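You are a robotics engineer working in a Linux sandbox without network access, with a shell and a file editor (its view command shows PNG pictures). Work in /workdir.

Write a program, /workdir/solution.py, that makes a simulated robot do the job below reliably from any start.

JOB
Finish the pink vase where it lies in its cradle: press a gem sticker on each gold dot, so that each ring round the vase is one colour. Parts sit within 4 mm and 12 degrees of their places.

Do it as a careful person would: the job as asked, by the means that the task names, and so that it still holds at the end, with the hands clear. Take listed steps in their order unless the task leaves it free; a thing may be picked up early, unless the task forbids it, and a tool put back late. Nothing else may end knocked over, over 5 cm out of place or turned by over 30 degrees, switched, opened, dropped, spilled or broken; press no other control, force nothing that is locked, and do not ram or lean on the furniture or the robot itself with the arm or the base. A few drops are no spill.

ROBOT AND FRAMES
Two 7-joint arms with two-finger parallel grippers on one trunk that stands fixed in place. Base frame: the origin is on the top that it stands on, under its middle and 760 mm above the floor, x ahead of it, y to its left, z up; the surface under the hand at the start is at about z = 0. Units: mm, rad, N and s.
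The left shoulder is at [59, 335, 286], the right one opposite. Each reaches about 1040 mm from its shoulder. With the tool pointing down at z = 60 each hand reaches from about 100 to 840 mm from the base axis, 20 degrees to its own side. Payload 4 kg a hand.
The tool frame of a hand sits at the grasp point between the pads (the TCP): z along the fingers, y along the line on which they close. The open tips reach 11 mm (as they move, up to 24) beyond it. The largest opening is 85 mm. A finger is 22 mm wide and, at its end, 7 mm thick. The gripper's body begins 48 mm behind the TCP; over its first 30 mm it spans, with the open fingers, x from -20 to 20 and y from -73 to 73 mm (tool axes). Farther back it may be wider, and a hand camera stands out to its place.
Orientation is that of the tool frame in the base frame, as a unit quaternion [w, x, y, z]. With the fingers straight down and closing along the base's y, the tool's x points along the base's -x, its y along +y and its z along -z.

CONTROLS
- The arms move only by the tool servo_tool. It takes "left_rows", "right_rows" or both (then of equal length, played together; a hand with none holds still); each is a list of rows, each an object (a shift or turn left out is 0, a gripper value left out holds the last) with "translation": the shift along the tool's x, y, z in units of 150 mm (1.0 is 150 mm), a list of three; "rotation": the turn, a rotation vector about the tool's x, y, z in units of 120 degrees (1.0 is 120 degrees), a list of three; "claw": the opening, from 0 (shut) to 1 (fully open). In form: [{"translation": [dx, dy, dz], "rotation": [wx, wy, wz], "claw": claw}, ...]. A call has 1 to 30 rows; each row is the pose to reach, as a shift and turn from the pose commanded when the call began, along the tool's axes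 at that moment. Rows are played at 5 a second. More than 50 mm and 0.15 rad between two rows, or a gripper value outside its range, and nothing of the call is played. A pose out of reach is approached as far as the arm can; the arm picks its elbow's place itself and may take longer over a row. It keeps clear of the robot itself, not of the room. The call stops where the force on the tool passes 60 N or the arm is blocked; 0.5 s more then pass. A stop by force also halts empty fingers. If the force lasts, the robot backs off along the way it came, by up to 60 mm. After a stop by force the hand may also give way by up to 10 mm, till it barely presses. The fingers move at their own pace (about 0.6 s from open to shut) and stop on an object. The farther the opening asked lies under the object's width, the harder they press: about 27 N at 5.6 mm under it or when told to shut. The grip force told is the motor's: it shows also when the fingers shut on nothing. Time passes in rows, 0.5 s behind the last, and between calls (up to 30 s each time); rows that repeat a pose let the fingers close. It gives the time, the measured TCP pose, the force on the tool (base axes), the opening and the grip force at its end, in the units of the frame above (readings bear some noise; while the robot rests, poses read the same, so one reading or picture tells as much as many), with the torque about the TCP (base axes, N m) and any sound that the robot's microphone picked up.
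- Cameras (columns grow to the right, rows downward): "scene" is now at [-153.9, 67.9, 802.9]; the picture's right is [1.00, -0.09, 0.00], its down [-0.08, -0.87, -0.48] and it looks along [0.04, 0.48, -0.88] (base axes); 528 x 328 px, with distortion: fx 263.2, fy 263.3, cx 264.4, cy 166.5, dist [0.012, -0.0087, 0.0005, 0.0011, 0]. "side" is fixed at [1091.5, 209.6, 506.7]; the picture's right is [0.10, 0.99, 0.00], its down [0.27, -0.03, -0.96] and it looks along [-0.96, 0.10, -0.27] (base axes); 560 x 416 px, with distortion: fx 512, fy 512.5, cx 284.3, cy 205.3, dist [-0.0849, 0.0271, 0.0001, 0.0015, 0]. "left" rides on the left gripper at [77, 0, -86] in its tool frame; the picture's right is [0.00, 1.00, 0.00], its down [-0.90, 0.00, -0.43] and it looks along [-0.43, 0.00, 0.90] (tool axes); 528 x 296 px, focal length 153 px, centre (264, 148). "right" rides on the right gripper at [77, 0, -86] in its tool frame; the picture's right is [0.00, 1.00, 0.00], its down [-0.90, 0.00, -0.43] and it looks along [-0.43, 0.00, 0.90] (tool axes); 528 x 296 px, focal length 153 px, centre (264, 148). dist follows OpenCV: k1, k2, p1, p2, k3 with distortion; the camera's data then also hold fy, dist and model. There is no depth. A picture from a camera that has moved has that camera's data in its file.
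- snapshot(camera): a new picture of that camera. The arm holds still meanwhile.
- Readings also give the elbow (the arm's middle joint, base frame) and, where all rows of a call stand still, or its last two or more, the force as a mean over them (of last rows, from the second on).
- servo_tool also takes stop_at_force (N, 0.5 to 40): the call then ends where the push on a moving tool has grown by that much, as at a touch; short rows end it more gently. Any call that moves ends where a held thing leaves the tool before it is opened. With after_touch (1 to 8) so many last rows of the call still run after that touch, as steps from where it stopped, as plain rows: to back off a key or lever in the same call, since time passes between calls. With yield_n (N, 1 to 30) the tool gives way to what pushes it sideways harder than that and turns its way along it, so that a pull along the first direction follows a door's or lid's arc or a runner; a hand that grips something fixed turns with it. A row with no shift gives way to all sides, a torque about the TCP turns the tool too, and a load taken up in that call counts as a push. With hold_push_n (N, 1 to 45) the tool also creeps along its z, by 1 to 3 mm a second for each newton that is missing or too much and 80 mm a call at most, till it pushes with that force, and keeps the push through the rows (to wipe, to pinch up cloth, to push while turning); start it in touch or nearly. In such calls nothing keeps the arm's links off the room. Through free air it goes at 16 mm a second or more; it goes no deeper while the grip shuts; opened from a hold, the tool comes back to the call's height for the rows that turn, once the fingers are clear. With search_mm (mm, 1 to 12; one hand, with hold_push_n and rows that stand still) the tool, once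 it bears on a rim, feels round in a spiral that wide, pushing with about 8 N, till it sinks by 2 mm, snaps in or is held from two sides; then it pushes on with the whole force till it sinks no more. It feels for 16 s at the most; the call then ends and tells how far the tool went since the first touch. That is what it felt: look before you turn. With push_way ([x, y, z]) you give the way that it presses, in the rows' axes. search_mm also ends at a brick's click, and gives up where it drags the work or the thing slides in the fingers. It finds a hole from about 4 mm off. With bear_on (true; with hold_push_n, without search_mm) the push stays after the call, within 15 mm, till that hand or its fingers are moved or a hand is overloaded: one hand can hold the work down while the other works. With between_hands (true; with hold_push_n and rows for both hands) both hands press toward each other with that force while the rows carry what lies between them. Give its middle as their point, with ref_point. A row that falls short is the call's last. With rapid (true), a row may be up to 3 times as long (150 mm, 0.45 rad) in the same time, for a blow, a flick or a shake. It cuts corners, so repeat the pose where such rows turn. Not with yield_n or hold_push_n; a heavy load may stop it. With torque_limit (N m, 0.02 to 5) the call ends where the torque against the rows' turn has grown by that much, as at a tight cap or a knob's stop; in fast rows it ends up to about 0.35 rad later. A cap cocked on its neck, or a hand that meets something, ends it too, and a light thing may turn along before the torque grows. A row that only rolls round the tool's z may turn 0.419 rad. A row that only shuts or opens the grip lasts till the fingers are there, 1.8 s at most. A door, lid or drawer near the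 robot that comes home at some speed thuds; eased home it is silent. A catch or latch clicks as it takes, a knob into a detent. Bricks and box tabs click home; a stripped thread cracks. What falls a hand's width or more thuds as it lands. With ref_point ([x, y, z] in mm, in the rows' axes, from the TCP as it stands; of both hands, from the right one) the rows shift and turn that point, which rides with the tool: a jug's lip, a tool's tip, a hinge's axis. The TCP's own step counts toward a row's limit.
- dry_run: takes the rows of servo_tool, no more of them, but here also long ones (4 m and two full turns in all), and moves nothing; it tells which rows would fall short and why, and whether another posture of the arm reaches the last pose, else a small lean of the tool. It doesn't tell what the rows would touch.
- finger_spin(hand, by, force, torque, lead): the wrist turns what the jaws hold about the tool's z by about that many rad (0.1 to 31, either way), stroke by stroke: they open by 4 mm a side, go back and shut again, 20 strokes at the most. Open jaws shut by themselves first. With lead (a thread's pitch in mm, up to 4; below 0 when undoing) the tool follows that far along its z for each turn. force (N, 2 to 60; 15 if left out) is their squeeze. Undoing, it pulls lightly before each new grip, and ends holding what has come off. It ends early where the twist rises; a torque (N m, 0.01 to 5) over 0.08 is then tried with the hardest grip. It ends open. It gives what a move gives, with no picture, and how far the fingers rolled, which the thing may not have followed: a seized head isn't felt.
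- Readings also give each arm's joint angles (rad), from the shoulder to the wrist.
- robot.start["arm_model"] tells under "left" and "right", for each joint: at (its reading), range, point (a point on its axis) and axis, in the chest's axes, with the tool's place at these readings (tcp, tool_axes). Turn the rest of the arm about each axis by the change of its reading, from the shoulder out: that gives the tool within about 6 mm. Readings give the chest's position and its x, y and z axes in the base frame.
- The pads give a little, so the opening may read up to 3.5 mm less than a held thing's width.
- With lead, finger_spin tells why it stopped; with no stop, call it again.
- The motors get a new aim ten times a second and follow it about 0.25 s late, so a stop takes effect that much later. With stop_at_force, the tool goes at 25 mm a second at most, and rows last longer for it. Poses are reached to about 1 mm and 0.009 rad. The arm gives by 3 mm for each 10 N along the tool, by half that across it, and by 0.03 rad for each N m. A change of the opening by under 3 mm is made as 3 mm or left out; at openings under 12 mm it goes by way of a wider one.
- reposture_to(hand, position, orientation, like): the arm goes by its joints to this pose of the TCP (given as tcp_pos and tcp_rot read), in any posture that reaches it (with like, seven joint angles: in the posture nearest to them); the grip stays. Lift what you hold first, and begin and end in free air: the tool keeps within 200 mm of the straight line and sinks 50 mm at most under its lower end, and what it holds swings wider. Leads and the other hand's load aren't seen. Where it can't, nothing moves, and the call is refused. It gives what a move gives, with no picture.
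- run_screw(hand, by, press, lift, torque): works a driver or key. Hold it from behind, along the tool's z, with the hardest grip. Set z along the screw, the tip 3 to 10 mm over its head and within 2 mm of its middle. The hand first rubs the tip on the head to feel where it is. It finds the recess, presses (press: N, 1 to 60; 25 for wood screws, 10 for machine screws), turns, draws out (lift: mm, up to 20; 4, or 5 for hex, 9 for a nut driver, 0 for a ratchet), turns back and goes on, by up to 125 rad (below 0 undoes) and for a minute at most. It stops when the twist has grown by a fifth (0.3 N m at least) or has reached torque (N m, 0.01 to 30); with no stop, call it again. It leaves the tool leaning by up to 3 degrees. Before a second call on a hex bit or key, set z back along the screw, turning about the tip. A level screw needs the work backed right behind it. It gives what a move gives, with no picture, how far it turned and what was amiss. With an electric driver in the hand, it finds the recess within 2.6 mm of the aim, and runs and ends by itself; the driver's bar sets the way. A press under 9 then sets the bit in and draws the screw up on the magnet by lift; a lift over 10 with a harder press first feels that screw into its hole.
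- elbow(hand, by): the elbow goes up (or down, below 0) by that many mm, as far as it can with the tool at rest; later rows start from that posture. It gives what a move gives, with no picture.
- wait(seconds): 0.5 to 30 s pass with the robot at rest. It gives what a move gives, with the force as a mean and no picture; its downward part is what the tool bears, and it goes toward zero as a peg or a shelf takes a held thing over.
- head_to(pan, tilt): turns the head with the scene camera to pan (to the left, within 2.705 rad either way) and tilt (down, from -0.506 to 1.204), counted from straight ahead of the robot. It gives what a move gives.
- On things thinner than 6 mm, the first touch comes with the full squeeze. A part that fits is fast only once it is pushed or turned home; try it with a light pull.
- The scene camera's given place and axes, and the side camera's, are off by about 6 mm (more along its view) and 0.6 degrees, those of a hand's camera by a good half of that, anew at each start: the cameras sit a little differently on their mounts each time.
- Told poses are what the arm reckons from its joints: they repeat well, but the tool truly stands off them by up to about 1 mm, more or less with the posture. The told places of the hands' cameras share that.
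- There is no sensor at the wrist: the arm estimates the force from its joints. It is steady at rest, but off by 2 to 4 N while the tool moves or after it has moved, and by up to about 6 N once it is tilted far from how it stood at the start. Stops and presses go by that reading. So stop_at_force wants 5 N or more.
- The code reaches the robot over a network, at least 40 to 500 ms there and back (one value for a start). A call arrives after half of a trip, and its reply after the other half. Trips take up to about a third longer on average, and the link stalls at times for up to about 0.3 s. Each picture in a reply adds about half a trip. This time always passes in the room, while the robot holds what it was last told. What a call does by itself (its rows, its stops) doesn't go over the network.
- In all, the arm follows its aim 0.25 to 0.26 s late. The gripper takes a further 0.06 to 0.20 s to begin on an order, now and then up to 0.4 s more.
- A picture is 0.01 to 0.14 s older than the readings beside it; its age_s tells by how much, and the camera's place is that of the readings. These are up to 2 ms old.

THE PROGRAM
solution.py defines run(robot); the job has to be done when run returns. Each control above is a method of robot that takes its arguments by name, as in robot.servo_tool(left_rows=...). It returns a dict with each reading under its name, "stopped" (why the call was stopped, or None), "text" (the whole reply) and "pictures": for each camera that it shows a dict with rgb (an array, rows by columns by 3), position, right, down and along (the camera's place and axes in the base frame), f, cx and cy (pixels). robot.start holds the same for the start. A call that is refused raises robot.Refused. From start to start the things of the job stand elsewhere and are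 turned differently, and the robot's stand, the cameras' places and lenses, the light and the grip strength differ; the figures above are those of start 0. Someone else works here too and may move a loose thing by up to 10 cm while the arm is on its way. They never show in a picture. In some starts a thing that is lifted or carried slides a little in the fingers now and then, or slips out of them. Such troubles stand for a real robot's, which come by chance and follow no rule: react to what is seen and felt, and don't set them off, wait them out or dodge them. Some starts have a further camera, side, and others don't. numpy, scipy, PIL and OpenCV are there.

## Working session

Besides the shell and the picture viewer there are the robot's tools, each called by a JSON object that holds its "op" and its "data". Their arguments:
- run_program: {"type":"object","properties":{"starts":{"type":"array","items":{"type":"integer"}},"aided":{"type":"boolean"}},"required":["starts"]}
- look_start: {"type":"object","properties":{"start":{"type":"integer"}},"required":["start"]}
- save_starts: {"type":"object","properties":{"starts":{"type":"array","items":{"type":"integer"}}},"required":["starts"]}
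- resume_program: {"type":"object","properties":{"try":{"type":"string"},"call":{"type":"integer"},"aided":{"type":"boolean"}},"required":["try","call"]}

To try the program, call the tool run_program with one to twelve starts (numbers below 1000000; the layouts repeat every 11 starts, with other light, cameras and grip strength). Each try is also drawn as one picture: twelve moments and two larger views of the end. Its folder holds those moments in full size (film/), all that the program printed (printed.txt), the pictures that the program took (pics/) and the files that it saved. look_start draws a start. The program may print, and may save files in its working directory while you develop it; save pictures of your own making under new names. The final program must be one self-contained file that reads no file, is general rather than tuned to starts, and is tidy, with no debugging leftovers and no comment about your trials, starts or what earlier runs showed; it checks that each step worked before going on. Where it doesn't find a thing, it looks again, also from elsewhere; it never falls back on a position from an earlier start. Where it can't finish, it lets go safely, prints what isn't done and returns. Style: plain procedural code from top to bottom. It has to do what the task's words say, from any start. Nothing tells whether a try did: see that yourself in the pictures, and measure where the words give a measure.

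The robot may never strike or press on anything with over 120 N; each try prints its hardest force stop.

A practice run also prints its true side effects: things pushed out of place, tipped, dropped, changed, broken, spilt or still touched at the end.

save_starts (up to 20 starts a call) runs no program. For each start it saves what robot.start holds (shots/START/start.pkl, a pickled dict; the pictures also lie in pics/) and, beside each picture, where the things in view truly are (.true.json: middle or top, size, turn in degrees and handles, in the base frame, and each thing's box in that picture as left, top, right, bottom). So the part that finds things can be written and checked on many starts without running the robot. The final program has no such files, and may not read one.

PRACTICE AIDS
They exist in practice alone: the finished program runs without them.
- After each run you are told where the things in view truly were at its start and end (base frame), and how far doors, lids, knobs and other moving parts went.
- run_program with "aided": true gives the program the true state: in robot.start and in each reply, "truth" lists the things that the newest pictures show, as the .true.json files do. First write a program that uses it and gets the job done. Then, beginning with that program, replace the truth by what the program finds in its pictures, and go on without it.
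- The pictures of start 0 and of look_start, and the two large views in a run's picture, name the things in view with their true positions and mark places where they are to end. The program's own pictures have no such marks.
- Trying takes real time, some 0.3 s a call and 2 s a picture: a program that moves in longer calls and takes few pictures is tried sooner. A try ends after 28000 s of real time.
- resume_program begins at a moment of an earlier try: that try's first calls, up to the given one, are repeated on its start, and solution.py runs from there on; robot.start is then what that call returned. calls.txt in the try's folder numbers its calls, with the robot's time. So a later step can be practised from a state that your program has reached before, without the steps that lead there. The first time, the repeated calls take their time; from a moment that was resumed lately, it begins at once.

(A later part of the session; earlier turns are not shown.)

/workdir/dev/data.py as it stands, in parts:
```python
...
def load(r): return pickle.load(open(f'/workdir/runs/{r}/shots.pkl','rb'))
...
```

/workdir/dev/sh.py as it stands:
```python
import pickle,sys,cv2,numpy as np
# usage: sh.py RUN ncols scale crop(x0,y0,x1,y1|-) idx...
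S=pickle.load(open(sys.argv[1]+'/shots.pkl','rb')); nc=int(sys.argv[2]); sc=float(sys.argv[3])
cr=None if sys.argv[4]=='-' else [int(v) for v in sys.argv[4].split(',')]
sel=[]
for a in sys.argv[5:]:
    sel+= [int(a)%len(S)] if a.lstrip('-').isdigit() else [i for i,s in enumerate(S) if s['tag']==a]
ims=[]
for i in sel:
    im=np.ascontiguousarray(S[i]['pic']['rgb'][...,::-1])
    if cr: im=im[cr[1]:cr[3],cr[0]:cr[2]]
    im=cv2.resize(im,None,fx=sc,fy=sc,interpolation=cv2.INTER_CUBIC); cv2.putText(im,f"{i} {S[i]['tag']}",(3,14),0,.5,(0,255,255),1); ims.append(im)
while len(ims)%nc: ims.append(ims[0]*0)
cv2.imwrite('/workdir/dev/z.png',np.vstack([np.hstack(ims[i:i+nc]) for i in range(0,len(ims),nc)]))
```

{"op": "run_program", "data": {"starts": [126,127,128,129,130,131,132,133,134,135,136], "aided": true}}

```text
start 126: the program ran to its end; ended at 689 s after 471 calls; force stops 0; side effects: none; picture: runs/032_start126/film.png
truly, at the start (base frame, mm): gem sticker middle [147.0, -719.0, 14.0], turned 90.0 degrees; gem sticker middle [37.0, -212.0, 14.0], turned 69.0 degrees; gem sticker middle [147.0, -769.0, 14.0], turned 90.0 degrees; gem sticker middle [55.0, -166.0, 14.0], turned 69.0 degrees; gem sticker middle [53.0, -719.0, 14.0], turned 90.0 degrees; gem sticker middle [-6.0, -196.0, 14.0], turned 69.0 degrees; gem sticker middle [53.0, -769.0, 14.0], turned 90.0 degrees; gem sticker middle [81.0, -229.0, 14.0], turned 69.0 degrees; gem sticker middle [99.0, -182.0, 14.0], turned 69.0 degrees; gem sticker middle [100.0, -769.0, 14.0], turned 90.0 degrees; gem sticker middle [100.0, -719.0, 14.0], turned 90.0 degrees; pink vase middle [15.0, -505.0, 60.0], turned 90.0 degrees; sticker tile middle [100.0, -744.0, 5.0], turned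 90.0 degrees; marbled cradle middle [15.0, -505.0, 22.0], turned 90.0 degrees
truly, at the end (base frame, mm): gem sticker middle [34.0, -576.0, 108.0], turned 76.0 degrees; gem sticker middle [33.0, -552.0, 108.0], turned -78.0 degrees; gem sticker middle [-4.0, -528.0, 108.0], turned 76.0 degrees; gem sticker middle [33.0, -505.0, 108.0], turned -70.0 degrees; gem sticker middle [33.0, -530.0, 108.0], turned 89.0 degrees; gem sticker middle [-3.0, -460.0, 108.0], turned -164.0 degrees; gem sticker middle [-3.0, -577.0, 108.0], turned 91.0 degrees; gem sticker middle [-3.0, -435.0, 108.0], turned -81.0 degrees; gem sticker middle [-3.0, -554.0, 108.0], turned -102.0 degrees; gem sticker middle [-3.0, -484.0, 108.0], turned 78.0 degrees; gem sticker middle [-3.0, -507.0, 108.0], turned 79.0 degrees; pink vase middle [15.0, -505.0, 60.0], turned 90.0 degrees; sticker tile middle [100.0, -744.0, 5.0], turned 90.0 degrees; marbled cradle middle [15.0, -505.0, 22.0], turned 90.0 degrees
truly, parts that move: tripod leg turns from 0 (shut) to 62 (open) degrees: -0 at the start, -0 to -0 on the way, -0 at the end; tripod leg turns from 0 (shut) to 62 (open) degrees: -0 at the start, -0 to -0 on the way, -0 at the end; tripod leg turns from 0 (shut) to 62 (open) degrees: -0 at the start, -0 to -0 on the way, -0 at the end; tripod leg turns from 0 (shut) to 62 (open) degrees: -0 at the start, -0 to -0 on the way, -0 at the end
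Left for later: a gem is not where it was seen.
Done: each gold dot has its gem.

start 127: the program ran to its end; ended at 623 s after 437 calls; force stops 0; side effects: none; picture: runs/032_start127/film.png
truly, at the start (base frame, mm): gem sticker middle [20.0, 706.0, 14.0], turned -94.0 degrees; gem sticker middle [96.0, 220.0, 14.0], turned -102.0 degrees; gem sticker middle [23.0, 756.0, 14.0], turned -94.0 degrees; gem sticker middle [85.0, 171.0, 14.0], turned -102.0 degrees; gem sticker middle [113.0, 700.0, 14.0], turned -94.0 degrees; gem sticker middle [142.0, 210.0, 14.0], turned -102.0 degrees; gem sticker middle [117.0, 750.0, 14.0], turned -94.0 degrees; gem sticker middle [50.0, 230.0, 14.0], turned -102.0 degrees; gem sticker middle [39.0, 181.0, 14.0], turned -102.0 degrees; gem sticker middle [70.0, 753.0, 14.0], turned -94.0 degrees; gem sticker middle [66.0, 703.0, 14.0], turned -94.0 degrees; table tripod middle [264.0, 84.0, 67.0], turned 8.0 degrees; medium vase middle [429.0, 388.0, 96.0], turned -90.0 degrees; tripod leg middle [336.0, 94.0, 26.0], turned to -0.0 degrees (shut 0.0, open 62.0); gem dish middle [455.0, 700.0, 12.0], turned -90.0 degrees; tripod leg middle [237.0, 18.0, 26.0], turned to -0.0 degrees (shut 0.0, open 62.0)
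truly, at the end (base frame, mm): gem sticker middle [103.0, 434.0, 108.0], turned -104.0 degrees; gem sticker middle [67.0, 552.0, 108.0], turned 62.0 degrees; gem sticker middle [103.0, 529.0, 108.0], turned -104.0 degrees; gem sticker middle [67.0, 504.0, 108.0], turned 55.0 degrees; gem sticker middle [67.0, 530.0, 108.0], turned -78.0 degrees; gem sticker middle [104.0, 458.0, 108.0], turned 48.0 degrees; gem sticker middle [67.0, 576.0, 108.0], turned -85.0 degrees; gem sticker middle [103.0, 574.0, 108.0], turned 48.0 degrees; gem sticker middle [104.0, 552.0, 108.0], turned 141.0 degrees; gem sticker middle [104.0, 482.0, 108.0], turned -96.0 degrees; gem sticker middle [104.0, 505.0, 108.0], turned -96.0 degrees; pink vase middle [85.0, 505.0, 60.0], turned -90.0 degrees; polishing cloth middle [278.0, 683.0, 1.0], its own corners [[171.0, 780.0, 1.0], [179.0, 582.0, 1.0], [378.0, 590.0, 1.0], [370.0, 787.0, 1.0]], 100% lying open; marbled cradle middle [85.0, 505.0, 22.0], turned -90.0 degrees; sticker tile middle [68.0, 728.0, 5.0], turned -94.0 degrees; medium vase middle [429.0, 388.0, 96.0], turned -90.0 degrees
truly, parts that move: tripod leg turns from 0 (shut) to 62 (open) degrees: -0 at the start, -0 to -0 on the way, -0 at the end; tripod leg turns from 0 (shut) to 62 (open) degrees: -0 at the start, -0 to -0 on the way, -0 at the end; outlet switch turns from -12 (shut) to 12 (open) degrees: 12 at the start, 12 to 12 on the way, 12 at the end; loaded glue stick slides from 0 (shut) to 95 (open) mm: 0 at the start, 0 to 0 on the way, 0 at the end; tripod leg turns from 0 (shut) to 62 (open) degrees: -0 at the start, -0 to -0 on the way, -0 at the end; tripod leg turns from 0 (shut) to 62 (open) degrees: -0 at the start, -0 to -0 on the way, -0 at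 the end
Done: each gold dot has its gem.

start 128: the program ran to its end; ended at 699 s after 450 calls; force stops 0; side effects: none; picture: runs/032_start128/film.png
truly, at the start (base frame, mm): gem sticker middle [29.0, 708.0, 14.0], turned -96.0 degrees; gem sticker middle [46.0, 238.0, 14.0], turned -87.0 degrees; gem sticker middle [35.0, 757.0, 14.0], turned -96.0 degrees; gem sticker middle [48.0, 188.0, 14.0], turned -87.0 degrees; gem sticker middle [123.0, 697.0, 14.0], turned -96.0 degrees; gem sticker middle [93.0, 240.0, 14.0], turned -87.0 degrees; gem sticker middle [-1.0, 235.0, 14.0], turned -87.0 degrees; gem sticker middle [1.0, 185.0, 14.0], turned -87.0 degrees; gem sticker middle [82.0, 752.0, 14.0], turned -96.0 degrees; gem sticker middle [76.0, 703.0, 14.0], turned -96.0 degrees; table tripod middle [264.0, 84.0, 67.0], turned 8.0 degrees; medium vase middle [429.0, 388.0, 96.0], turned -90.0 degrees; tripod leg middle [336.0, 94.0, 26.0], turned to -0.0 degrees (shut 0.0, open 62.0); tripod leg middle [237.0, 18.0, 26.0], turned to -0.0 degrees (shut 0.0, open 62.0); tall vase middle [394.0, 297.0, 113.0], turned -90.0 degrees; tripod leg middle [221.0, 141.0, 26.0], turned to -0.0 degrees (shut 0.0, open 62.0)
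truly, at the end (base frame, mm): gem sticker middle [67.0, 575.0, 108.0], turned -104.0 degrees; gem sticker middle [103.0, 551.0, 108.0], turned 130.0 degrees; gem sticker middle [66.0, 529.0, 108.0], turned -104.0 degrees; gem sticker middle [66.0, 503.0, 108.0], turned 45.0 degrees; gem sticker middle [103.0, 482.0, 108.0], turned -76.0 degrees; gem sticker middle [67.0, 552.0, 108.0], turned 75.0 degrees; gem sticker middle [103.0, 434.0, 108.0], turned -87.0 degrees; gem sticker middle [103.0, 575.0, 108.0], turned 133.0 degrees; gem sticker middle [103.0, 458.0, 108.0], turned 138.0 degrees; gem sticker middle [103.0, 529.0, 108.0], turned -94.0 degrees; gem sticker middle [104.0, 506.0, 108.0], turned -104.0 degrees; pink vase middle [85.0, 505.0, 60.0], turned -90.0 degrees; polishing cloth middle [278.0, 683.0, 1.0], its own corners [[171.0, 780.0, 1.0], [179.0, 582.0, 1.0], [378.0, 590.0, 1.0], [370.0, 787.0, 1.0]], 100% lying open; marbled cradle middle [85.0, 505.0, 22.0], turned -90.0 degrees; sticker tile middle [78.0, 727.0, 5.0], turned -96.0 degrees; medium vase middle [429.0, 388.0, 96.0], turned -90.0 degrees
truly, parts that move: tripod leg turns from 0 (shut) to 62 (open) degrees: -0 at the start, -0 to -0 on the way, -0 at the end; tripod leg turns from 0 (shut) to 62 (open) degrees: -0 at the start, -0 to -0 on the way, -0 at the end; tripod leg turns from 0 (shut) to 62 (open) degrees: -0 at the start, -0 to -0 on the way, -0 at the end; loaded glue stick slides from 0 (shut) to 95 (open) mm: 0 at the start, 0 to 0 on the way, 0 at the end; tripod leg turns from 0 (shut) to 62 (open) degrees: -0 at the start, -0 to -0 on the way, -0 at the end
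Done: each gold dot has its gem.

start 129: the program ran to its end; ended at 2006 s after 878 calls; force stops 0; side effects: none; picture: runs/032_start129/film.png
truly, at the start (base frame, mm): gem sticker middle [101.0, -705.0, 14.0], turned 89.0 degrees; gem sticker middle [55.0, -197.0, 14.0], turned 71.0 degrees; gem sticker middle [100.0, -755.0, 14.0], turned 89.0 degrees; gem sticker middle [71.0, -150.0, 14.0], turned 71.0 degrees; gem sticker middle [7.0, -703.0, 14.0], turned 89.0 degrees; gem sticker middle [10.0, -181.0, 14.0], turned 71.0 degrees; gem sticker middle [6.0, -753.0, 14.0], turned 89.0 degrees; gem sticker middle [99.0, -212.0, 14.0], turned 71.0 degrees; gem sticker middle [115.0, -165.0, 14.0], turned 71.0 degrees; gem sticker middle [53.0, -754.0, 14.0], turned 89.0 degrees; gem sticker middle [54.0, -704.0, 14.0], turned 89.0 degrees
truly, at the end (base frame, mm): gem sticker middle [34.0, -575.0, 108.0], turned 80.0 degrees; gem sticker middle [24.0, -286.0, 10.0], turned 68.0 degrees; gem sticker middle [-3.0, -483.0, 108.0], turned 78.0 degrees; gem sticker middle [-4.0, -505.0, 107.0], turned -79.0 degrees; gem sticker middle [34.0, -529.0, 108.0], turned 100.0 degrees; gem sticker middle [-3.0, -458.0, 108.0], turned -170.0 degrees; gem sticker middle [-4.0, -435.0, 107.0], turned 101.0 degrees; gem sticker middle [-3.0, -576.0, 108.0], turned -103.0 degrees; gem sticker middle [33.0, -552.0, 108.0], turned -91.0 degrees; gem sticker middle [-3.0, -529.0, 108.0], turned 89.0 degrees; gem sticker middle [34.0, -505.0, 108.0], turned 88.0 degrees; pink vase middle [15.0, -505.0, 60.0], turned 90.0 degrees; sticker tile middle [53.0, -729.0, 5.0], turned 89.0 degrees; marbled cradle middle [15.0, -505.0, 22.0], turned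 90.0 degrees
truly, parts that move: tripod leg turns from 0 (shut) to 62 (open) degrees: -0 at the start, -0 to -0 on the way, -0 at the end; tripod leg turns from 0 (shut) to 62 (open) degrees: -0 at the start, -0 to -0 on the way, -0 at the end; tripod leg turns from 0 (shut) to 62 (open) degrees: -0 at the start, -0 to -0 on the way, -0 at the end; tripod leg turns from 0 (shut) to 62 (open) degrees: -0 at the start, -0 to -0 on the way, -0 at the end; outlet switch turns from -12 (shut) to 12 (open) degrees: 12 at the start, 12 to 12 on the way, 12 at the end
Looking again: the arm was stopped: stopped in row 7 (right hand): the held thing left the tool; the commanded pose is now the measured one.
Not done: 1 gold dots are still bare.

start 130: the program ran to its end; ended at 694 s after 440 calls; force stops 0; side effects: none; picture: runs/032_start130/film.png
truly, at the start (base frame, mm): gem sticker middle [123.0, -721.0, 14.0], turned 90.0 degrees; gem sticker middle [67.0, -196.0, 14.0], turned 61.0 degrees; gem sticker middle [124.0, -771.0, 14.0], turned 90.0 degrees; gem sticker middle [92.0, -153.0, 14.0], turned 61.0 degrees; gem sticker middle [29.0, -721.0, 14.0], turned 90.0 degrees; gem sticker middle [26.0, -173.0, 14.0], turned 61.0 degrees; gem sticker middle [30.0, -771.0, 14.0], turned 90.0 degrees; gem sticker middle [108.0, -219.0, 14.0], turned 61.0 degrees; gem sticker middle [133.0, -176.0, 14.0], turned 61.0 degrees; gem sticker middle [77.0, -771.0, 14.0], turned 90.0 degrees; gem sticker middle [76.0, -721.0, 14.0], turned 90.0 degrees
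truly, at the end (base frame, mm): gem sticker middle [33.0, -577.0, 108.0], turned 77.0 degrees; gem sticker middle [-3.0, -459.0, 108.0], turned -84.0 degrees; gem sticker middle [33.0, -528.0, 108.0], turned 78.0 degrees; gem sticker middle [34.0, -504.0, 108.0], turned -96.0 degrees; gem sticker middle [-3.0, -482.0, 108.0], turned 98.0 degrees; gem sticker middle [33.0, -551.0, 108.0], turned 165.0 degrees; gem sticker middle [-3.0, -433.0, 108.0], turned 97.0 degrees; gem sticker middle [-3.0, -577.0, 108.0], turned -101.0 degrees; gem sticker middle [-3.0, -553.0, 108.0], turned -98.0 degrees; gem sticker middle [-2.0, -529.0, 108.0], turned 86.0 degrees; gem sticker middle [-3.0, -504.0, 108.0], turned 86.0 degrees; pink vase middle [15.0, -505.0, 60.0], turned 90.0 degrees; sticker tile middle [77.0, -746.0, 5.0], turned 90.0 degrees; marbled cradle middle [15.0, -505.0, 22.0], turned 90.0 degrees
truly, parts that move: tripod leg turns from 0 (shut) to 62 (open) degrees: -0 at the start, -0 to -0 on the way, -0 at the end; tripod leg turns from 0 (shut) to 62 (open) degrees: -0 at the start, -0 to -0 on the way, -0 at the end; tripod leg turns from 0 (shut) to 62 (open) degrees: -0 at the start, -0 to -0 on the way, -0 at the end; tripod leg turns from 0 (shut) to 62 (open) degrees: -0 at the start, -0 to -0 on the way, -0 at the end
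Done: each gold dot has its gem.

start 131: the program ran to its end; ended at 742 s after 443 calls; force stops 0; side effects: none; picture: runs/032_start131/film.png
truly, at the start (base frame, mm): gem sticker middle [-14.0, 719.0, 14.0], turned -99.0 degrees; gem sticker middle [112.0, 212.0, 14.0], turned -121.0 degrees; gem sticker middle [-6.0, 769.0, 14.0], turned -99.0 degrees; gem sticker middle [86.0, 170.0, 14.0], turned -121.0 degrees; gem sticker middle [79.0, 705.0, 14.0], turned -99.0 degrees; gem sticker middle [152.0, 188.0, 14.0], turned -121.0 degrees; gem sticker middle [87.0, 754.0, 14.0], turned -99.0 degrees; gem sticker middle [72.0, 237.0, 14.0], turned -121.0 degrees; gem sticker middle [46.0, 194.0, 14.0], turned -121.0 degrees; gem sticker middle [41.0, 761.0, 14.0], turned -99.0 degrees; gem sticker middle [33.0, 712.0, 14.0], turned -99.0 degrees; medium vase middle [429.0, 388.0, 96.0], turned -90.0 degrees; tall vase middle [394.0, 297.0, 113.0], turned -90.0 degrees; table tripod middle [264.0, 84.0, 67.0], turned 8.0 degrees; tripod leg middle [336.0, 94.0, 26.0], turned to -0.0 degrees (shut 0.0, open 62.0); tripod leg middle [237.0, 18.0, 26.0], turned to -0.0 degrees (shut 0.0, open 62.0)
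truly, at the end (base frame, mm): gem sticker middle [67.0, 576.0, 108.0], turned -104.0 degrees; gem sticker middle [102.0, 457.0, 108.0], turned 39.0 degrees; gem sticker middle [103.0, 527.0, 108.0], turned -104.0 degrees; gem sticker middle [103.0, 506.0, 108.0], turned 48.0 degrees; gem sticker middle [66.0, 528.0, 108.0], turned -101.0 degrees; gem sticker middle [66.0, 552.0, 107.0], turned 27.0 degrees; gem sticker middle [103.0, 434.0, 108.0], turned -104.0 degrees; gem sticker middle [103.0, 576.0, 108.0], turned 49.0 degrees; gem sticker middle [102.0, 551.0, 108.0], turned 18.0 degrees; gem sticker middle [103.0, 481.0, 108.0], turned -104.0 degrees; gem sticker middle [66.0, 505.0, 108.0], turned -104.0 degrees; pink vase middle [85.0, 505.0, 60.0], turned -90.0 degrees; polishing cloth middle [278.0, 683.0, 1.0], its own corners [[171.0, 780.0, 1.0], [179.0, 582.0, 1.0], [378.0, 590.0, 1.0], [370.0, 787.0, 1.0]], 100% lying open; marbled cradle middle [85.0, 505.0, 22.0], turned -90.0 degrees; sticker tile middle [34.0, 737.0, 5.0], turned -99.0 degrees; medium vase middle [429.0, 388.0, 96.0], turned -90.0 degrees
truly, parts that move: tripod leg turns from 0 (shut) to 62 (open) degrees: -0 at the start, -0 to -0 on the way, -0 at the end; tripod leg turns from 0 (shut) to 62 (open) degrees: -0 at the start, -0 to -0 on the way, -0 at the end; tripod leg turns from 0 (shut) to 62 (open) degrees: -0 at the start, -0 to -0 on the way, -0 at the end; loaded glue stick slides from 0 (shut) to 95 (open) mm: 0 at the start, 0 to 0 on the way, 0 at the end; tripod leg turns from 0 (shut) to 62 (open) degrees: -0 at the start, -0 to -0 on the way, -0 at the end
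Done: each gold dot has its gem.

start 132: the program ran to its end; ended at 1155 s after 618 calls; force stops 4, the hardest at 82 N; side effects: none; picture: runs/032_start132/film.png
truly, at the start (base frame, mm): gem sticker middle [5.0, 717.0, 14.0], turned -98.0 degrees; gem sticker middle [54.0, 210.0, 14.0], turned -65.0 degrees; gem sticker middle [12.0, 766.0, 14.0], turned -98.0 degrees; gem sticker middle [75.0, 164.0, 14.0], turned -65.0 degrees; gem sticker middle [98.0, 704.0, 14.0], turned -98.0 degrees; gem sticker middle [97.0, 229.0, 14.0], turned -65.0 degrees; gem sticker middle [105.0, 754.0, 14.0], turned -98.0 degrees; gem sticker middle [11.0, 190.0, 14.0], turned -65.0 degrees; gem sticker middle [32.0, 144.0, 14.0], turned -65.0 degrees; gem sticker middle [58.0, 760.0, 14.0], turned -98.0 degrees; gem sticker middle [52.0, 710.0, 14.0], turned -98.0 degrees; table tripod middle [264.0, 84.0, 67.0], turned 8.0 degrees; tripod leg middle [336.0, 94.0, 26.0], turned to -0.0 degrees (shut 0.0, open 62.0); medium vase middle [429.0, 388.0, 96.0], turned -90.0 degrees; tripod leg middle [237.0, 18.0, 26.0], turned to -0.0 degrees (shut 0.0, open 62.0); tall vase middle [394.0, 297.0, 113.0], turned -90.0 degrees
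truly, at the end (base frame, mm): gem sticker middle [103.0, 434.0, 108.0], turned -104.0 degrees; gem sticker middle [104.0, 553.0, 108.0], turned 76.0 degrees; gem sticker middle [67.0, 527.0, 108.0], turned -104.0 degrees; gem sticker middle [66.0, 506.0, 108.0], turned 76.0 degrees; gem sticker middle [104.0, 482.0, 108.0], turned -93.0 degrees; gem sticker middle [105.0, 458.0, 107.0], turned 97.0 degrees; gem sticker middle [104.0, 576.0, 108.0], turned -94.0 degrees; gem sticker middle [127.0, 367.0, 5.0], turned 78.0 degrees; gem sticker middle [67.0, 553.0, 108.0], turned 68.0 degrees; gem sticker middle [103.0, 529.0, 108.0], turned -104.0 degrees; gem sticker middle [103.0, 507.0, 108.0], turned -105.0 degrees; pink vase middle [85.0, 505.0, 60.0], turned -90.0 degrees; polishing cloth middle [278.0, 683.0, 1.0], its own corners [[171.0, 780.0, 1.0], [179.0, 582.0, 1.0], [378.0, 590.0, 1.0], [370.0, 787.0, 1.0]], 100% lying open; marbled cradle middle [85.0, 505.0, 22.0], turned -90.0 degrees; sticker tile middle [55.0, 735.0, 5.0], turned -98.0 degrees; medium vase middle [429.0, 388.0, 96.0], turned -90.0 degrees
truly, parts that move: tripod leg turns from 0 (shut) to 62 (open) degrees: -0 at the start, -0 to -0 on the way, -0 at the end; tripod leg turns from 0 (shut) to 62 (open) degrees: -0 at the start, -0 to -0 on the way, -0 at the end; tripod leg turns from 0 (shut) to 62 (open) degrees: -0 at the start, -0 to -0 on the way, -0 at the end; loaded glue stick slides from 0 (shut) to 95 (open) mm: 0 at the start, 0 to 0 on the way, 0 at the end; tripod leg turns from 0 (shut) to 62 (open) degrees: -0 at the start, -0 to -0 on the way, -0 at the end
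Looking again: the arm was stopped: stopped in row 23 (left hand): the held thing left the tool; the commanded pose is now the measured one.
Looking again: the arm was stopped: stopped in row 3 (left hand): the arm was blocked (arm near the robot's body); the commanded pose is now the measured one.
Looking again: the arm was stopped: stopped in row 24 (left hand): the force on the tool passed its limit at 60 N (the readings are from after the stop); the commanded pose is now the measured one.
Looking again: the arm was stopped: stopped in row 3 (left hand): the force on the tool passed its limit at 82 N (the readings are from after the stop); the commanded pose is now the measured one.
Looking again: the arm was stopped: stopped in row 15 (left hand): the force on the tool passed its limit at 60 N (the readings are from after the stop); the commanded pose is now the measured one.
Looking again: the arm was stopped: stopped in row 3 (left hand): the force on the tool passed its limit at 76 N (the readings are from after the stop); the commanded pose is now the measured one.
Not done: 1 gold dots are still bare.

start 133: the program ran to its end; ended at 788 s after 481 calls; force stops 0; side effects: none; picture: runs/032_start133/film.png
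truly, at the start (base frame, mm): gem sticker middle [134.0, -706.0, 14.0], turned 85.0 degrees; gem sticker middle [62.0, -189.0, 14.0], turned 124.0 degrees; gem sticker middle [130.0, -756.0, 14.0], turned 85.0 degrees; gem sticker middle [34.0, -147.0, 14.0], turned 124.0 degrees; gem sticker middle [40.0, -698.0, 14.0], turned 85.0 degrees; gem sticker middle [22.0, -215.0, 14.0], turned 124.0 degrees; gem sticker middle [36.0, -748.0, 14.0], turned 85.0 degrees; gem sticker middle [101.0, -163.0, 14.0], turned 124.0 degrees; gem sticker middle [73.0, -121.0, 14.0], turned 124.0 degrees; gem sticker middle [83.0, -752.0, 14.0], turned 85.0 degrees; gem sticker middle [87.0, -702.0, 14.0], turned 85.0 degrees
truly, at the end (base frame, mm): gem sticker middle [33.0, -576.0, 108.0], turned 77.0 degrees; gem sticker middle [-3.0, -552.0, 108.0], turned -9.0 degrees; gem sticker middle [-3.0, -528.0, 108.0], turned 76.0 degrees; gem sticker middle [34.0, -505.0, 108.0], turned -8.0 degrees; gem sticker middle [34.0, -529.0, 108.0], turned 88.0 degrees; gem sticker middle [34.0, -551.0, 108.0], turned -105.0 degrees; gem sticker middle [-3.0, -574.0, 108.0], turned 87.0 degrees; gem sticker middle [-3.0, -434.0, 108.0], turned -17.0 degrees; gem sticker middle [-3.0, -457.0, 108.0], turned -15.0 degrees; gem sticker middle [-3.0, -482.0, 108.0], turned 76.0 degrees; gem sticker middle [-3.0, -506.0, 108.0], turned 76.0 degrees; pink vase middle [15.0, -505.0, 60.0], turned 90.0 degrees; sticker tile middle [86.0, -727.0, 5.0], turned 85.0 degrees; marbled cradle middle [15.0, -505.0, 22.0], turned 90.0 degrees
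truly, parts that move: tripod leg turns from 0 (shut) to 62 (open) degrees: -0 at the start, -0 to -0 on the way, -0 at the end; tripod leg turns from 0 (shut) to 62 (open) degrees: -0 at the start, -0 to -0 on the way, -0 at the end; tripod leg turns from 0 (shut) to 62 (open) degrees: -0 at the start, -0 to -0 on the way, -0 at the end; tripod leg turns from 0 (shut) to 62 (open) degrees: -0 at the start, -0 to -0 on the way, -0 at the end
Done: each gold dot has its gem.

start 134: the program ran to its end; ended at 770 s after 439 calls; force stops 0; side effects: none; picture: runs/032_start134/film.png
truly, at the start (base frame, mm): gem sticker middle [-9.0, 710.0, 14.0], turned -88.0 degrees; gem sticker middle [79.0, 197.0, 14.0], turned -85.0 degrees; gem sticker middle [-11.0, 760.0, 14.0], turned -88.0 degrees; gem sticker middle [83.0, 147.0, 14.0], turned -85.0 degrees; gem sticker middle [85.0, 714.0, 14.0], turned -88.0 degrees; gem sticker middle [125.0, 201.0, 14.0], turned -85.0 degrees; gem sticker middle [83.0, 763.0, 14.0], turned -88.0 degrees; gem sticker middle [32.0, 193.0, 14.0], turned -85.0 degrees; gem sticker middle [36.0, 144.0, 14.0], turned -85.0 degrees; gem sticker middle [36.0, 762.0, 14.0], turned -88.0 degrees; gem sticker middle [38.0, 712.0, 14.0], turned -88.0 degrees; gem dish middle [455.0, 700.0, 12.0], turned -90.0 degrees; medium vase middle [429.0, 388.0, 96.0], turned -90.0 degrees; table tripod middle [264.0, 84.0, 67.0], turned 8.0 degrees; outlet switch middle [590.0, 761.0, 39.0], turned to 12.0 degrees (shut -12.0, open 12.0); polishing cloth middle [278.0, 683.0, 1.0], its own corners [[171.0, 780.0, 1.0], [179.0, 582.0, 1.0], [378.0, 590.0, 1.0], [370.0, 787.0, 1.0]], 100% lying open
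truly, at the end (base frame, mm): gem sticker middle [67.0, 575.0, 108.0], turned -101.0 degrees; gem sticker middle [103.0, 458.0, 108.0], turned 75.0 degrees; gem sticker middle [104.0, 482.0, 108.0], turned -102.0 degrees; gem sticker middle [103.0, 505.0, 108.0], turned 57.0 degrees; gem sticker middle [103.0, 529.0, 108.0], turned -83.0 degrees; gem sticker middle [67.0, 551.0, 108.0], turned 73.0 degrees; gem sticker middle [103.0, 575.0, 108.0], turned -83.0 degrees; gem sticker middle [103.0, 435.0, 108.0], turned 149.0 degrees; gem sticker middle [104.0, 551.0, 108.0], turned 47.0 degrees; gem sticker middle [67.0, 528.0, 108.0], turned -92.0 degrees; gem sticker middle [67.0, 505.0, 108.0], turned -93.0 degrees; pink vase middle [85.0, 505.0, 60.0], turned -90.0 degrees; polishing cloth middle [278.0, 683.0, 1.0], its own corners [[171.0, 780.0, 1.0], [179.0, 582.0, 1.0], [378.0, 590.0, 1.0], [370.0, 787.0, 1.0]], 100% lying open; marbled cradle middle [85.0, 505.0, 22.0], turned -90.0 degrees; sticker tile middle [36.0, 737.0, 5.0], turned -88.0 degrees; medium vase middle [429.0, 388.0, 96.0], turned -90.0 degrees
truly, parts that move: outlet switch turns from -12 (shut) to 12 (open) degrees: 12 at the start, 12 to 12 on the way, 12 at the end; loaded glue stick slides from 0 (shut) to 95 (open) mm: 0 at the start, 0 to 0 on the way, 0 at the end; tripod leg turns from 0 (shut) to 62 (open) degrees: -0 at the start, -0 to -0 on the way, -0 at the end; tripod leg turns from 0 (shut) to 62 (open) degrees: -0 at the start, -0 to -0 on the way, -0 at the end; tripod leg turns from 0 (shut) to 62 (open) degrees: -0 at the start, -0 to -0 on the way, -0 at the end; tripod leg turns from 0 (shut) to 62 (open) degrees: -0 at the start, -0 to -0 on the way, -0 at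 the end
Done: each gold dot has its gem.

start 135: the program ran to its end; ended at 1868 s after 934 calls; force stops 0; side effects: none; picture: runs/032_start135/film.png
truly, at the start (base frame, mm): gem sticker middle [33.0, 725.0, 14.0], turned -99.0 degrees; gem sticker middle [48.0, 189.0, 14.0], turned -53.0 degrees; gem sticker middle [41.0, 774.0, 14.0], turned -99.0 degrees; gem sticker middle [78.0, 149.0, 14.0], turned -53.0 degrees; gem sticker middle [126.0, 710.0, 14.0], turned -99.0 degrees; gem sticker middle [85.0, 217.0, 14.0], turned -53.0 degrees; gem sticker middle [134.0, 759.0, 14.0], turned -99.0 degrees; gem sticker middle [10.0, 160.0, 14.0], turned -53.0 degrees; gem sticker middle [40.0, 120.0, 14.0], turned -53.0 degrees; gem sticker middle [88.0, 767.0, 14.0], turned -99.0 degrees; gem sticker middle [80.0, 717.0, 14.0], turned -99.0 degrees; table tripod middle [264.0, 84.0, 67.0], turned 8.0 degrees; medium vase middle [429.0, 388.0, 96.0], turned -90.0 degrees; tripod leg middle [336.0, 94.0, 26.0], turned to -0.0 degrees (shut 0.0, open 62.0); tall vase middle [394.0, 297.0, 113.0], turned -90.0 degrees; tripod leg middle [237.0, 18.0, 26.0], turned to -0.0 degrees (shut 0.0, open 62.0)
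truly, at the end (base frame, mm): gem sticker middle [65.0, 576.0, 108.0], turned -104.0 degrees; gem sticker middle [65.0, 551.0, 108.0], turned 85.0 degrees; gem sticker middle [118.0, 516.0, 97.0], turned -69.0 degrees; gem sticker middle [65.0, 505.0, 108.0], turned 94.0 degrees; gem sticker middle [102.0, 480.0, 108.0], turned -90.0 degrees; gem sticker middle [101.0, 458.0, 108.0], turned 104.0 degrees; gem sticker middle [101.0, 434.0, 108.0], turned -89.0 degrees; gem sticker middle [102.0, 575.0, 107.0], turned -163.0 degrees; gem sticker middle [102.0, 551.0, 108.0], turned 59.0 degrees; gem sticker middle [103.0, 506.0, 107.0], turned -103.0 degrees; gem sticker middle [360.0, 471.0, 6.0], turned 112.0 degrees; pink vase middle [83.0, 505.0, 60.0], turned -90.0 degrees; polishing cloth middle [278.0, 683.0, 1.0], its own corners [[171.0, 780.0, 1.0], [179.0, 582.0, 1.0], [378.0, 590.0, 1.0], [370.0, 787.0, 1.0]], 100% lying open; marbled cradle middle [83.0, 505.0, 22.0], turned -90.0 degrees; sticker tile middle [83.0, 742.0, 5.0], turned -99.0 degrees; medium vase middle [429.0, 388.0, 96.0], turned -90.0 degrees
truly, parts that move: tripod leg turns from 0 (shut) to 62 (open) degrees: -0 at the start, -0 to -0 on the way, -0 at the end; tripod leg turns from 0 (shut) to 62 (open) degrees: -0 at the start, -0 to -0 on the way, -0 at the end; loaded glue stick slides from 0 (shut) to 95 (open) mm: 0 at the start, 0 to 0 on the way, 0 at the end; tripod leg turns from 0 (shut) to 62 (open) degrees: -0 at the start, -0 to -0 on the way, -0 at the end; wire stand turns from 0 (shut) to 100 (open) degrees: -0 at the start, -0 to -0 on the way, -0 at the end; tripod leg turns from 0 (shut) to 62 (open) degrees: -0 at the start, -0 to -0 on the way, -0 at the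 end; outlet switch turns from -12 (shut) to 12 (open) degrees: 12 at the start, 12 to 12 on the way, 12 at the end
Looking again: the gem could not be taken again.
Not done: 2 gold dots are still bare.

start 136: the program ran to its end; ended at 794 s after 496 calls; force stops 0; side effects: none; picture: runs/032_start136/film.png
truly, at the start (base frame, mm): gem sticker middle [148.0, -706.0, 14.0], turned 86.0 degrees; gem sticker middle [64.0, -212.0, 14.0], turned 96.0 degrees; gem sticker middle [144.0, -755.0, 14.0], turned 86.0 degrees; gem sticker middle [59.0, -163.0, 14.0], turned 96.0 degrees; gem sticker middle [54.0, -699.0, 14.0], turned 86.0 degrees; gem sticker middle [17.0, -217.0, 14.0], turned 96.0 degrees; gem sticker middle [50.0, -748.0, 14.0], turned 86.0 degrees; gem sticker middle [111.0, -207.0, 14.0], turned 96.0 degrees; gem sticker middle [106.0, -158.0, 14.0], turned 96.0 degrees; gem sticker middle [97.0, -752.0, 14.0], turned 86.0 degrees; gem sticker middle [101.0, -702.0, 14.0], turned 86.0 degrees
truly, at the end (base frame, mm): gem sticker middle [33.0, -577.0, 108.0], turned 77.0 degrees; gem sticker middle [-3.0, -457.0, 108.0], turned -47.0 degrees; gem sticker middle [-3.0, -482.0, 108.0], turned 75.0 degrees; gem sticker middle [33.0, -505.0, 108.0], turned -47.0 degrees; gem sticker middle [33.0, -529.0, 108.0], turned 85.0 degrees; gem sticker middle [-2.0, -552.0, 108.0], turned -134.0 degrees; gem sticker middle [-3.0, -576.0, 108.0], turned 85.0 degrees; gem sticker middle [-3.0, -435.0, 108.0], turned -65.0 degrees; gem sticker middle [33.0, -552.0, 108.0], turned -53.0 degrees; gem sticker middle [-3.0, -529.0, 108.0], turned 76.0 degrees; gem sticker middle [-3.0, -506.0, 108.0], turned 76.0 degrees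; pink vase middle [15.0, -505.0, 60.0], turned 90.0 degrees; sticker tile middle [99.0, -727.0, 5.0], turned 86.0 degrees; marbled cradle middle [15.0, -505.0, 22.0], turned 90.0 degrees
truly, parts that move: tripod leg turns from 0 (shut) to 62 (open) degrees: -0 at the start, -0 to -0 on the way, -0 at the end; tripod leg turns from 0 (shut) to 62 (open) degrees: -0 at the start, -0 to -0 on the way, -0 at the end; tripod leg turns from 0 (shut) to 62 (open) degrees: -0 at the start, -0 to -0 on the way, -0 at the end; tripod leg turns from 0 (shut) to 62 (open) degrees: -0 at the start, -0 to -0 on the way, -0 at the end
Looking again: the arm was stopped: stopped in row 3 (right hand): the held thing left the tool; the commanded pose is now the measured one.
Done: each gold dot has its gem.
```

```bash
cd /workdir; for s in 129 132 136; do echo == $s; grep -m1 -B8 -A3 TROUBLE runs/032_start$s/log.txt | grep -v settle | cut -c1-210; done; echo == 135;  grep -m1 -B32 -A2 TROUBLE runs/032_start135/log.txt | grep -v -E "travel" | cut -c1-170; echo == 126; grep -B3 -A3 TROUBLE runs/032_start126/log.txt | cut -c1-170
```

```text
== 129
604 #45 done -0.0 -0.7 2.50 true [-0.33  0.35 -0.16]
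604 #45 GEM [  54.46 -196.5     9.  ] [  -0.94 -552.5   103.  ]
615 #45 travel miss 0.5 [  57. -194.   70.] [ 0.8  0.6 -0.5  2.4  0.1  0.6 -0.6]
615 #46 hover [ 0.24 -0.13  0.  ] [-0.69  0.72] 2.60 lean 28 true [-0.47 -0.07 -0.35]
626 #46 push 3.0:3.4 -0.1 0.3 0.9 0.6 3.3 6.7 -3.0:-0.4
630 #46 grip 19.7
634 #46 TEXT ['heard: thud', 'stopped in row 7 (right hand): the held thing left the tool; the commanded pose is now the measured one']
634 #46 TROUBLE the arm was stopped: stopped in row 7 (right hand): the held thing left the tool; the commanded pose is now the measured one
639 #46 POSTURE [ 0.56 -0.09 -0.64  1.81 -0.13  1.9  -0.16]
650 #46 travel miss 0.3 [  15. -501.  296.] [-1.4 -0.3  0.3  2.1  0.1  1.3 -0.2]
653 #47 travel miss 0.5 [  12. -522.  256.] [-1.4 -0.2  0.4  2.2  0.1  1.1 -0.1]
== 132
605 #53 done -0.3 0.6 2.61 true [-0.03  0.64 -0.11]
605 #53 GEM [ 10.33 189.4    9.  ] [ 69.79 575.74 103.03]
616 #53 travel miss 0.6 [  8. 188.  70.] [ 1.7  0.6 -0.7  2.4  0.7  0.8 -0.4]
616 #54 hover [0.36 0.51 0.  ] [0.49 0.87] 2.83 lean 24 true [ 0.97  0.11 -0.35]
624 #54 push 3.0:3.1 -1.8 -0.6 0.2 0.7 6.5 -2.0:-0.6
632 #54 grip 20.0
638 #54 TEXT ['heard: thud', 'stopped in row 23 (left hand): the held thing left the tool; the commanded pose is now the measured one']
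638 #54 TROUBLE the arm was stopped: stopped in row 23 (left hand): the held thing left the tool; the commanded pose is now the measured one
643 #54 POSTURE [ 0.33 -0.07 -0.14  1.84 -0.    1.93  0.03]
652 #54 travel miss 0.5 [ 86. 501. 296.] [-1.2 -0.3  0.1  2.1  0.   1.3 -0.1]
654 #55 travel miss 0.3 [ 85. 520. 256.] [-1.2 -0.2  0.2  2.2  0.   1.1 -0.1]
== 136
288 #29 GEM [  56.05 -160.87    0.  ] [  31.64 -504.82  103.6 ]
299 #29 travel miss 0.6 [  57. -160.   61.] [ 0.8  0.6 -0.6  2.4  0.3  0.5 -0.8]
299 #30 hover [ 0.93 -1.08  0.  ] [0. 0.] 0.68 lean 20 true [-0.77  0.67  8.65]
303 #30 push 3.0:8.3 3.5 6.8 1.0:8.2
308 #30 travel miss 0.5 [  58. -161.   61.] [ 0.8  0.6 -0.6  2.4  0.2  0.6 -0.8]
308 #31 hover [-0.03 -0.9   0.  ] [0. 0.] 0.75 lean 22 true [-0.16  1.34  8.65]
312 #31 push 3.0:8.3 3.9 8.5 1.0:8.4
313 #31 TEXT ['stopped in row 3 (right hand): the held thing left the tool; the commanded pose is now the measured one']
313 #31 TROUBLE the arm was stopped: stopped in row 3 (right hand): the held thing left the tool; the commanded pose is now the measured one
319 #31 POSTURE [ 0.3  -0.13 -0.81  1.77 -0.21  1.83 -0.3 ]
328 #31 travel miss 0.8 [  16. -500.  297.] [-1.1 -0.4  0.5  2.2  0.2  1.3 -0.3]
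330 #32 travel miss 0.6 [  15. -523.  256.] [-1.1 -0.3  0.6  2.2  0.2  1.2 -0.3]
== 135
279 #27 push 7.0:6.7 -0.1 -0.2 -0.6 -1.6 -1.4 -2.1 -1.1 -1.3 2.0 4.9 -1.0:1.5
285 #28 released h 1.5 slide 0.0 true [0.29 0.76 0.12]
288 #29 done -0.0 -0.6 1.56 true [0.29 0.76 0.12]
288 #29 GEM [ 77.38 148.66   9.  ] [ 69.06 504.71 102.8 ]
298 #30 hover [-0.02 -0.2   0.  ] [0. 0.] 1.06 lean 20 true [ 0.83 -0.06 -0.35]
306 #30 push 3.0:3.1 -0.2 0.3 -0.5 1.2 2.8 6.2 -3.0:-0.4
308 #30 settle 1.1 1.1 0.1
310 #30 grip 20.0
321 #31 dot [-0.05 -0.16 -0.02] held -0.8 1.66
334 #31 push 7.0:7.0 0.2 0.1 0.2 0.0 0.0 0.0 0.1 2.3 2.4 8.1 -1.0:1.1
340 #32 released h 1.1 slide 0.1 true [0.76 1.46 0.62]
343 #33 done 0.4 0.7 1.45 true [0.76 1.46 0.62]
343 #33 GEM [ 41.52 774.02   9.  ] [101.46 528.17 102.55]
348 #34 hover [-0.63 -0.31  0.  ] [-0.88 -0.47] 2.84 lean 20 true [-0.13  0.29 -0.35]
356 #34 push 3.0:2.9 0.1 -0.3 -0.1 1.5 4.4 -2.0:-0.5
361 #34 settle 1.0 1.3 -0.3
363 #34 grip 19.6
369 #35 dot [-0.23 -0.38  0.1 ] held 2.7 2.78
373 #35 push 7.0:7.1 -0.1 8.0 5.4:8.5
374 #35 TEXT ['stopped in row 2 (left hand): the held thing left the tool; the commanded pose is now the measured one']
376 #36 released h 8.5 slide -5.2 true [-19.48 -10.83  -3.3 ]
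382 #37 settle 1.6 -2.6 0.6
384 #37 grip 0.0
390 #38 settle 0.8 -0.2 -0.0
391 #38 TEXT ['stopped in row 4 (left hand): the held thing left the tool; the commanded pose is now the measured one']
391 #38 grip 0.0
395 #39 settle 0.0 0.0 0.1
397 #39 grip 0.0
399 #39 TROUBLE the gem could not be taken again
404 #39 POSTURE [-0.26  0.12  0.94  1.67  0.13  1.87 -0.43]
== 126
270 #29 GEM [  52.11 -163.72    9.  ] [  31.11 -505.05  103.07]
280 #29 travel miss 0.4 [  53. -162.   70.] [ 1.   0.5 -0.4  2.4  0.   0.6 -0.6]
280 #30 hover [ 1.03 -0.81  0.  ] [0. 0.] 0.54 lean 22 true [-3.1   0.84 -0.35]
280 #30 TROUBLE a gem is not where it was seen
280 #30 GEM [ 146.85 -769.67    9.  ] [  -1.55 -528.55  102.65]
292 #30 travel miss 0.4 [ 147. -771.   70.] [-1.1  0.9  0.5  1.4 -0.4  1.3  0.3]
292 #31 hover [-0.09  0.21  0.  ] [-0.83 -0.56] 2.68 lean 20 true [ 0.13  0.58 -0.35]
```

```bash
cd /workdir/dev; python sh.py ../runs/032_start135 4 2 184,80,344,210 31 34 35 36; python - <<'E'
import pickle,numpy as np
np.set_printoptions(precision=1,suppress=True)
S=pickle.load(open('/workdir/runs/032_start135/shots.pkl','rb'))
for i in (27,31,35,36):
    p,ax=S[i]['pose']; T=[t for t in S[i]['truth'] if t['name']=='gem sticker']; t=min(T,key=lambda t:np.linalg.norm(t['centre']-p-ax@[8,0,18]))
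    print(i,ax.T@(t['centre']-p),t, S[i]['own'][0]-p)
E
cd ..; python dev/t17.py 032 | head -7; for s in 126 127 128 129 130 131 132 133 134 135 136; do echo $s $(grep -o "held [-0-9.]*" runs/032_start$s/log.txt | cut -d' ' -f2) "| h" $(grep -o "released h [-0-9.]*" runs/032_start$s/log.txt | cut -d' ' -f3); done
```

```text
120 115
true lat,ax mean [0.03 0.33] sd [0.47 0.99] max [1.77 1.82 1.85 1.86 1.9  1.92 1.97 2.1  2.16 2.46 2.65 2.81]
outer col 53 hover [-0.02  0.09] [0.44 0.51] true [0.03 0.45] [0.48 0.94] meas-true [-0.06 -0.33] [0.52 0.63]
outer white 11 hover [-0.14  0.21] [0.53 0.47] true [0.03 0.79] [0.29 0.89] meas-true [-0.04 -1.22] [0.46 0.84]
inner col 40 hover [0.04 0.09] [0.54 0.56] true [0.02 0.14] [0.48 0.98] meas-true [-0.08 -0.54] [0.47 0.78]
inner white 11 hover [ 0.1  -0.05] [0.55 0.63] true [ 0.03 -0.  ] [0.53 1.07] meas-true [ 0.06 -0.62] [0.53 0.85]
corr 0.29325424489668395
126 -2.6 -0.9 -1.8 -0.8 0.4 -1.6 0.0 -1.8 -0.2 -1.7 -2.2 | h 0.5 0.6 0.0 0.1 0.9 1.2 0.4 0.9 1.4 -0.2 0.9
127 -0.5 -0.8 -0.2 -0.9 -1.4 -0.6 -0.5 -0.5 -0.6 -0.8 -1.0 | h 0.5 0.8 1.4 1.1 0.3 1.0 1.6 0.9 0.7 1.3 0.1
128 -1.3 -0.4 -1.5 -0.5 0.9 -2.5 -1.8 -1.0 -1.5 -1.2 -0.6 -0.9 | h 0.6 1.1 0.8 1.3 4.4 0.9 0.6 0.5 0.4 1.3 1.1 1.0
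129 -1.8 -1.3 -0.3 -0.1 -1.4 -2.2 0.1 -0.1 -1.0 -0.1 | h 0.2 0.7 1.0 1.0 1.0 0.6 1.5 1.1 1.0 1.1
130 0.7 -1.7 -1.4 -0.5 -0.8 -0.1 -0.6 -1.3 -0.9 -1.5 -0.6 | h 1.4 0.2 0.4 1.2 1.3 0.7 0.8 0.4 0.9 0.3 0.6
131 0.9 0.5 0.8 -0.2 0.6 0.1 0.1 -0.5 -0.5 0.2 -1.5 -0.4 | h 1.6 1.5 0.8 0.6 1.4 0.7 0.8 0.7 0.7 0.6 0.3 0.7
132 -1.0 -0.7 -0.1 -1.0 0.5 -0.6 0.5 -3.0 -0.0 -0.1 | h -0.3 0.7 0.8 0.3 0.9 0.3 1.9 -0.1 0.9 0.6
133 -0.6 -0.4 -0.4 0.1 -0.4 -1.0 0.3 -1.9 -1.8 2.0 0.2 -1.7 1.1 -1.8 | h 2.1 1.6 2.0 2.2 2.8 1.1 3.0 1.0 1.7 2.8 2.0 1.4 2.7 1.1
134 -1.0 -0.4 -1.2 0.6 -0.6 -0.6 -0.7 0.7 0.9 0.4 -0.3 | h 0.5 0.3 0.1 0.5 1.3 0.8 0.7 1.4 0.8 1.1 0.4
135 -0.1 -0.4 0.4 -0.3 -0.8 2.7 -1.1 0.1 0.4 -1.5 -0.3 | h 1.2 0.7 1.0 1.5 1.1 8.5 0.5 0.2 1.1 -0.3 -0.5
136 1.0 1.9 0.6 -1.9 -1.3 -0.6 -1.4 0.3 -1.9 -1.3 -0.3 | h 0.6 1.0 0.2 0.2 0.6 0.3 1.3 0.4 0.7 0.0 0.6Traceback (most recent call last):
  File "<stdin>", line 6, in <module>
TypeError: unsupported operand type(s) for -: 'NoneType' and 'float'
```

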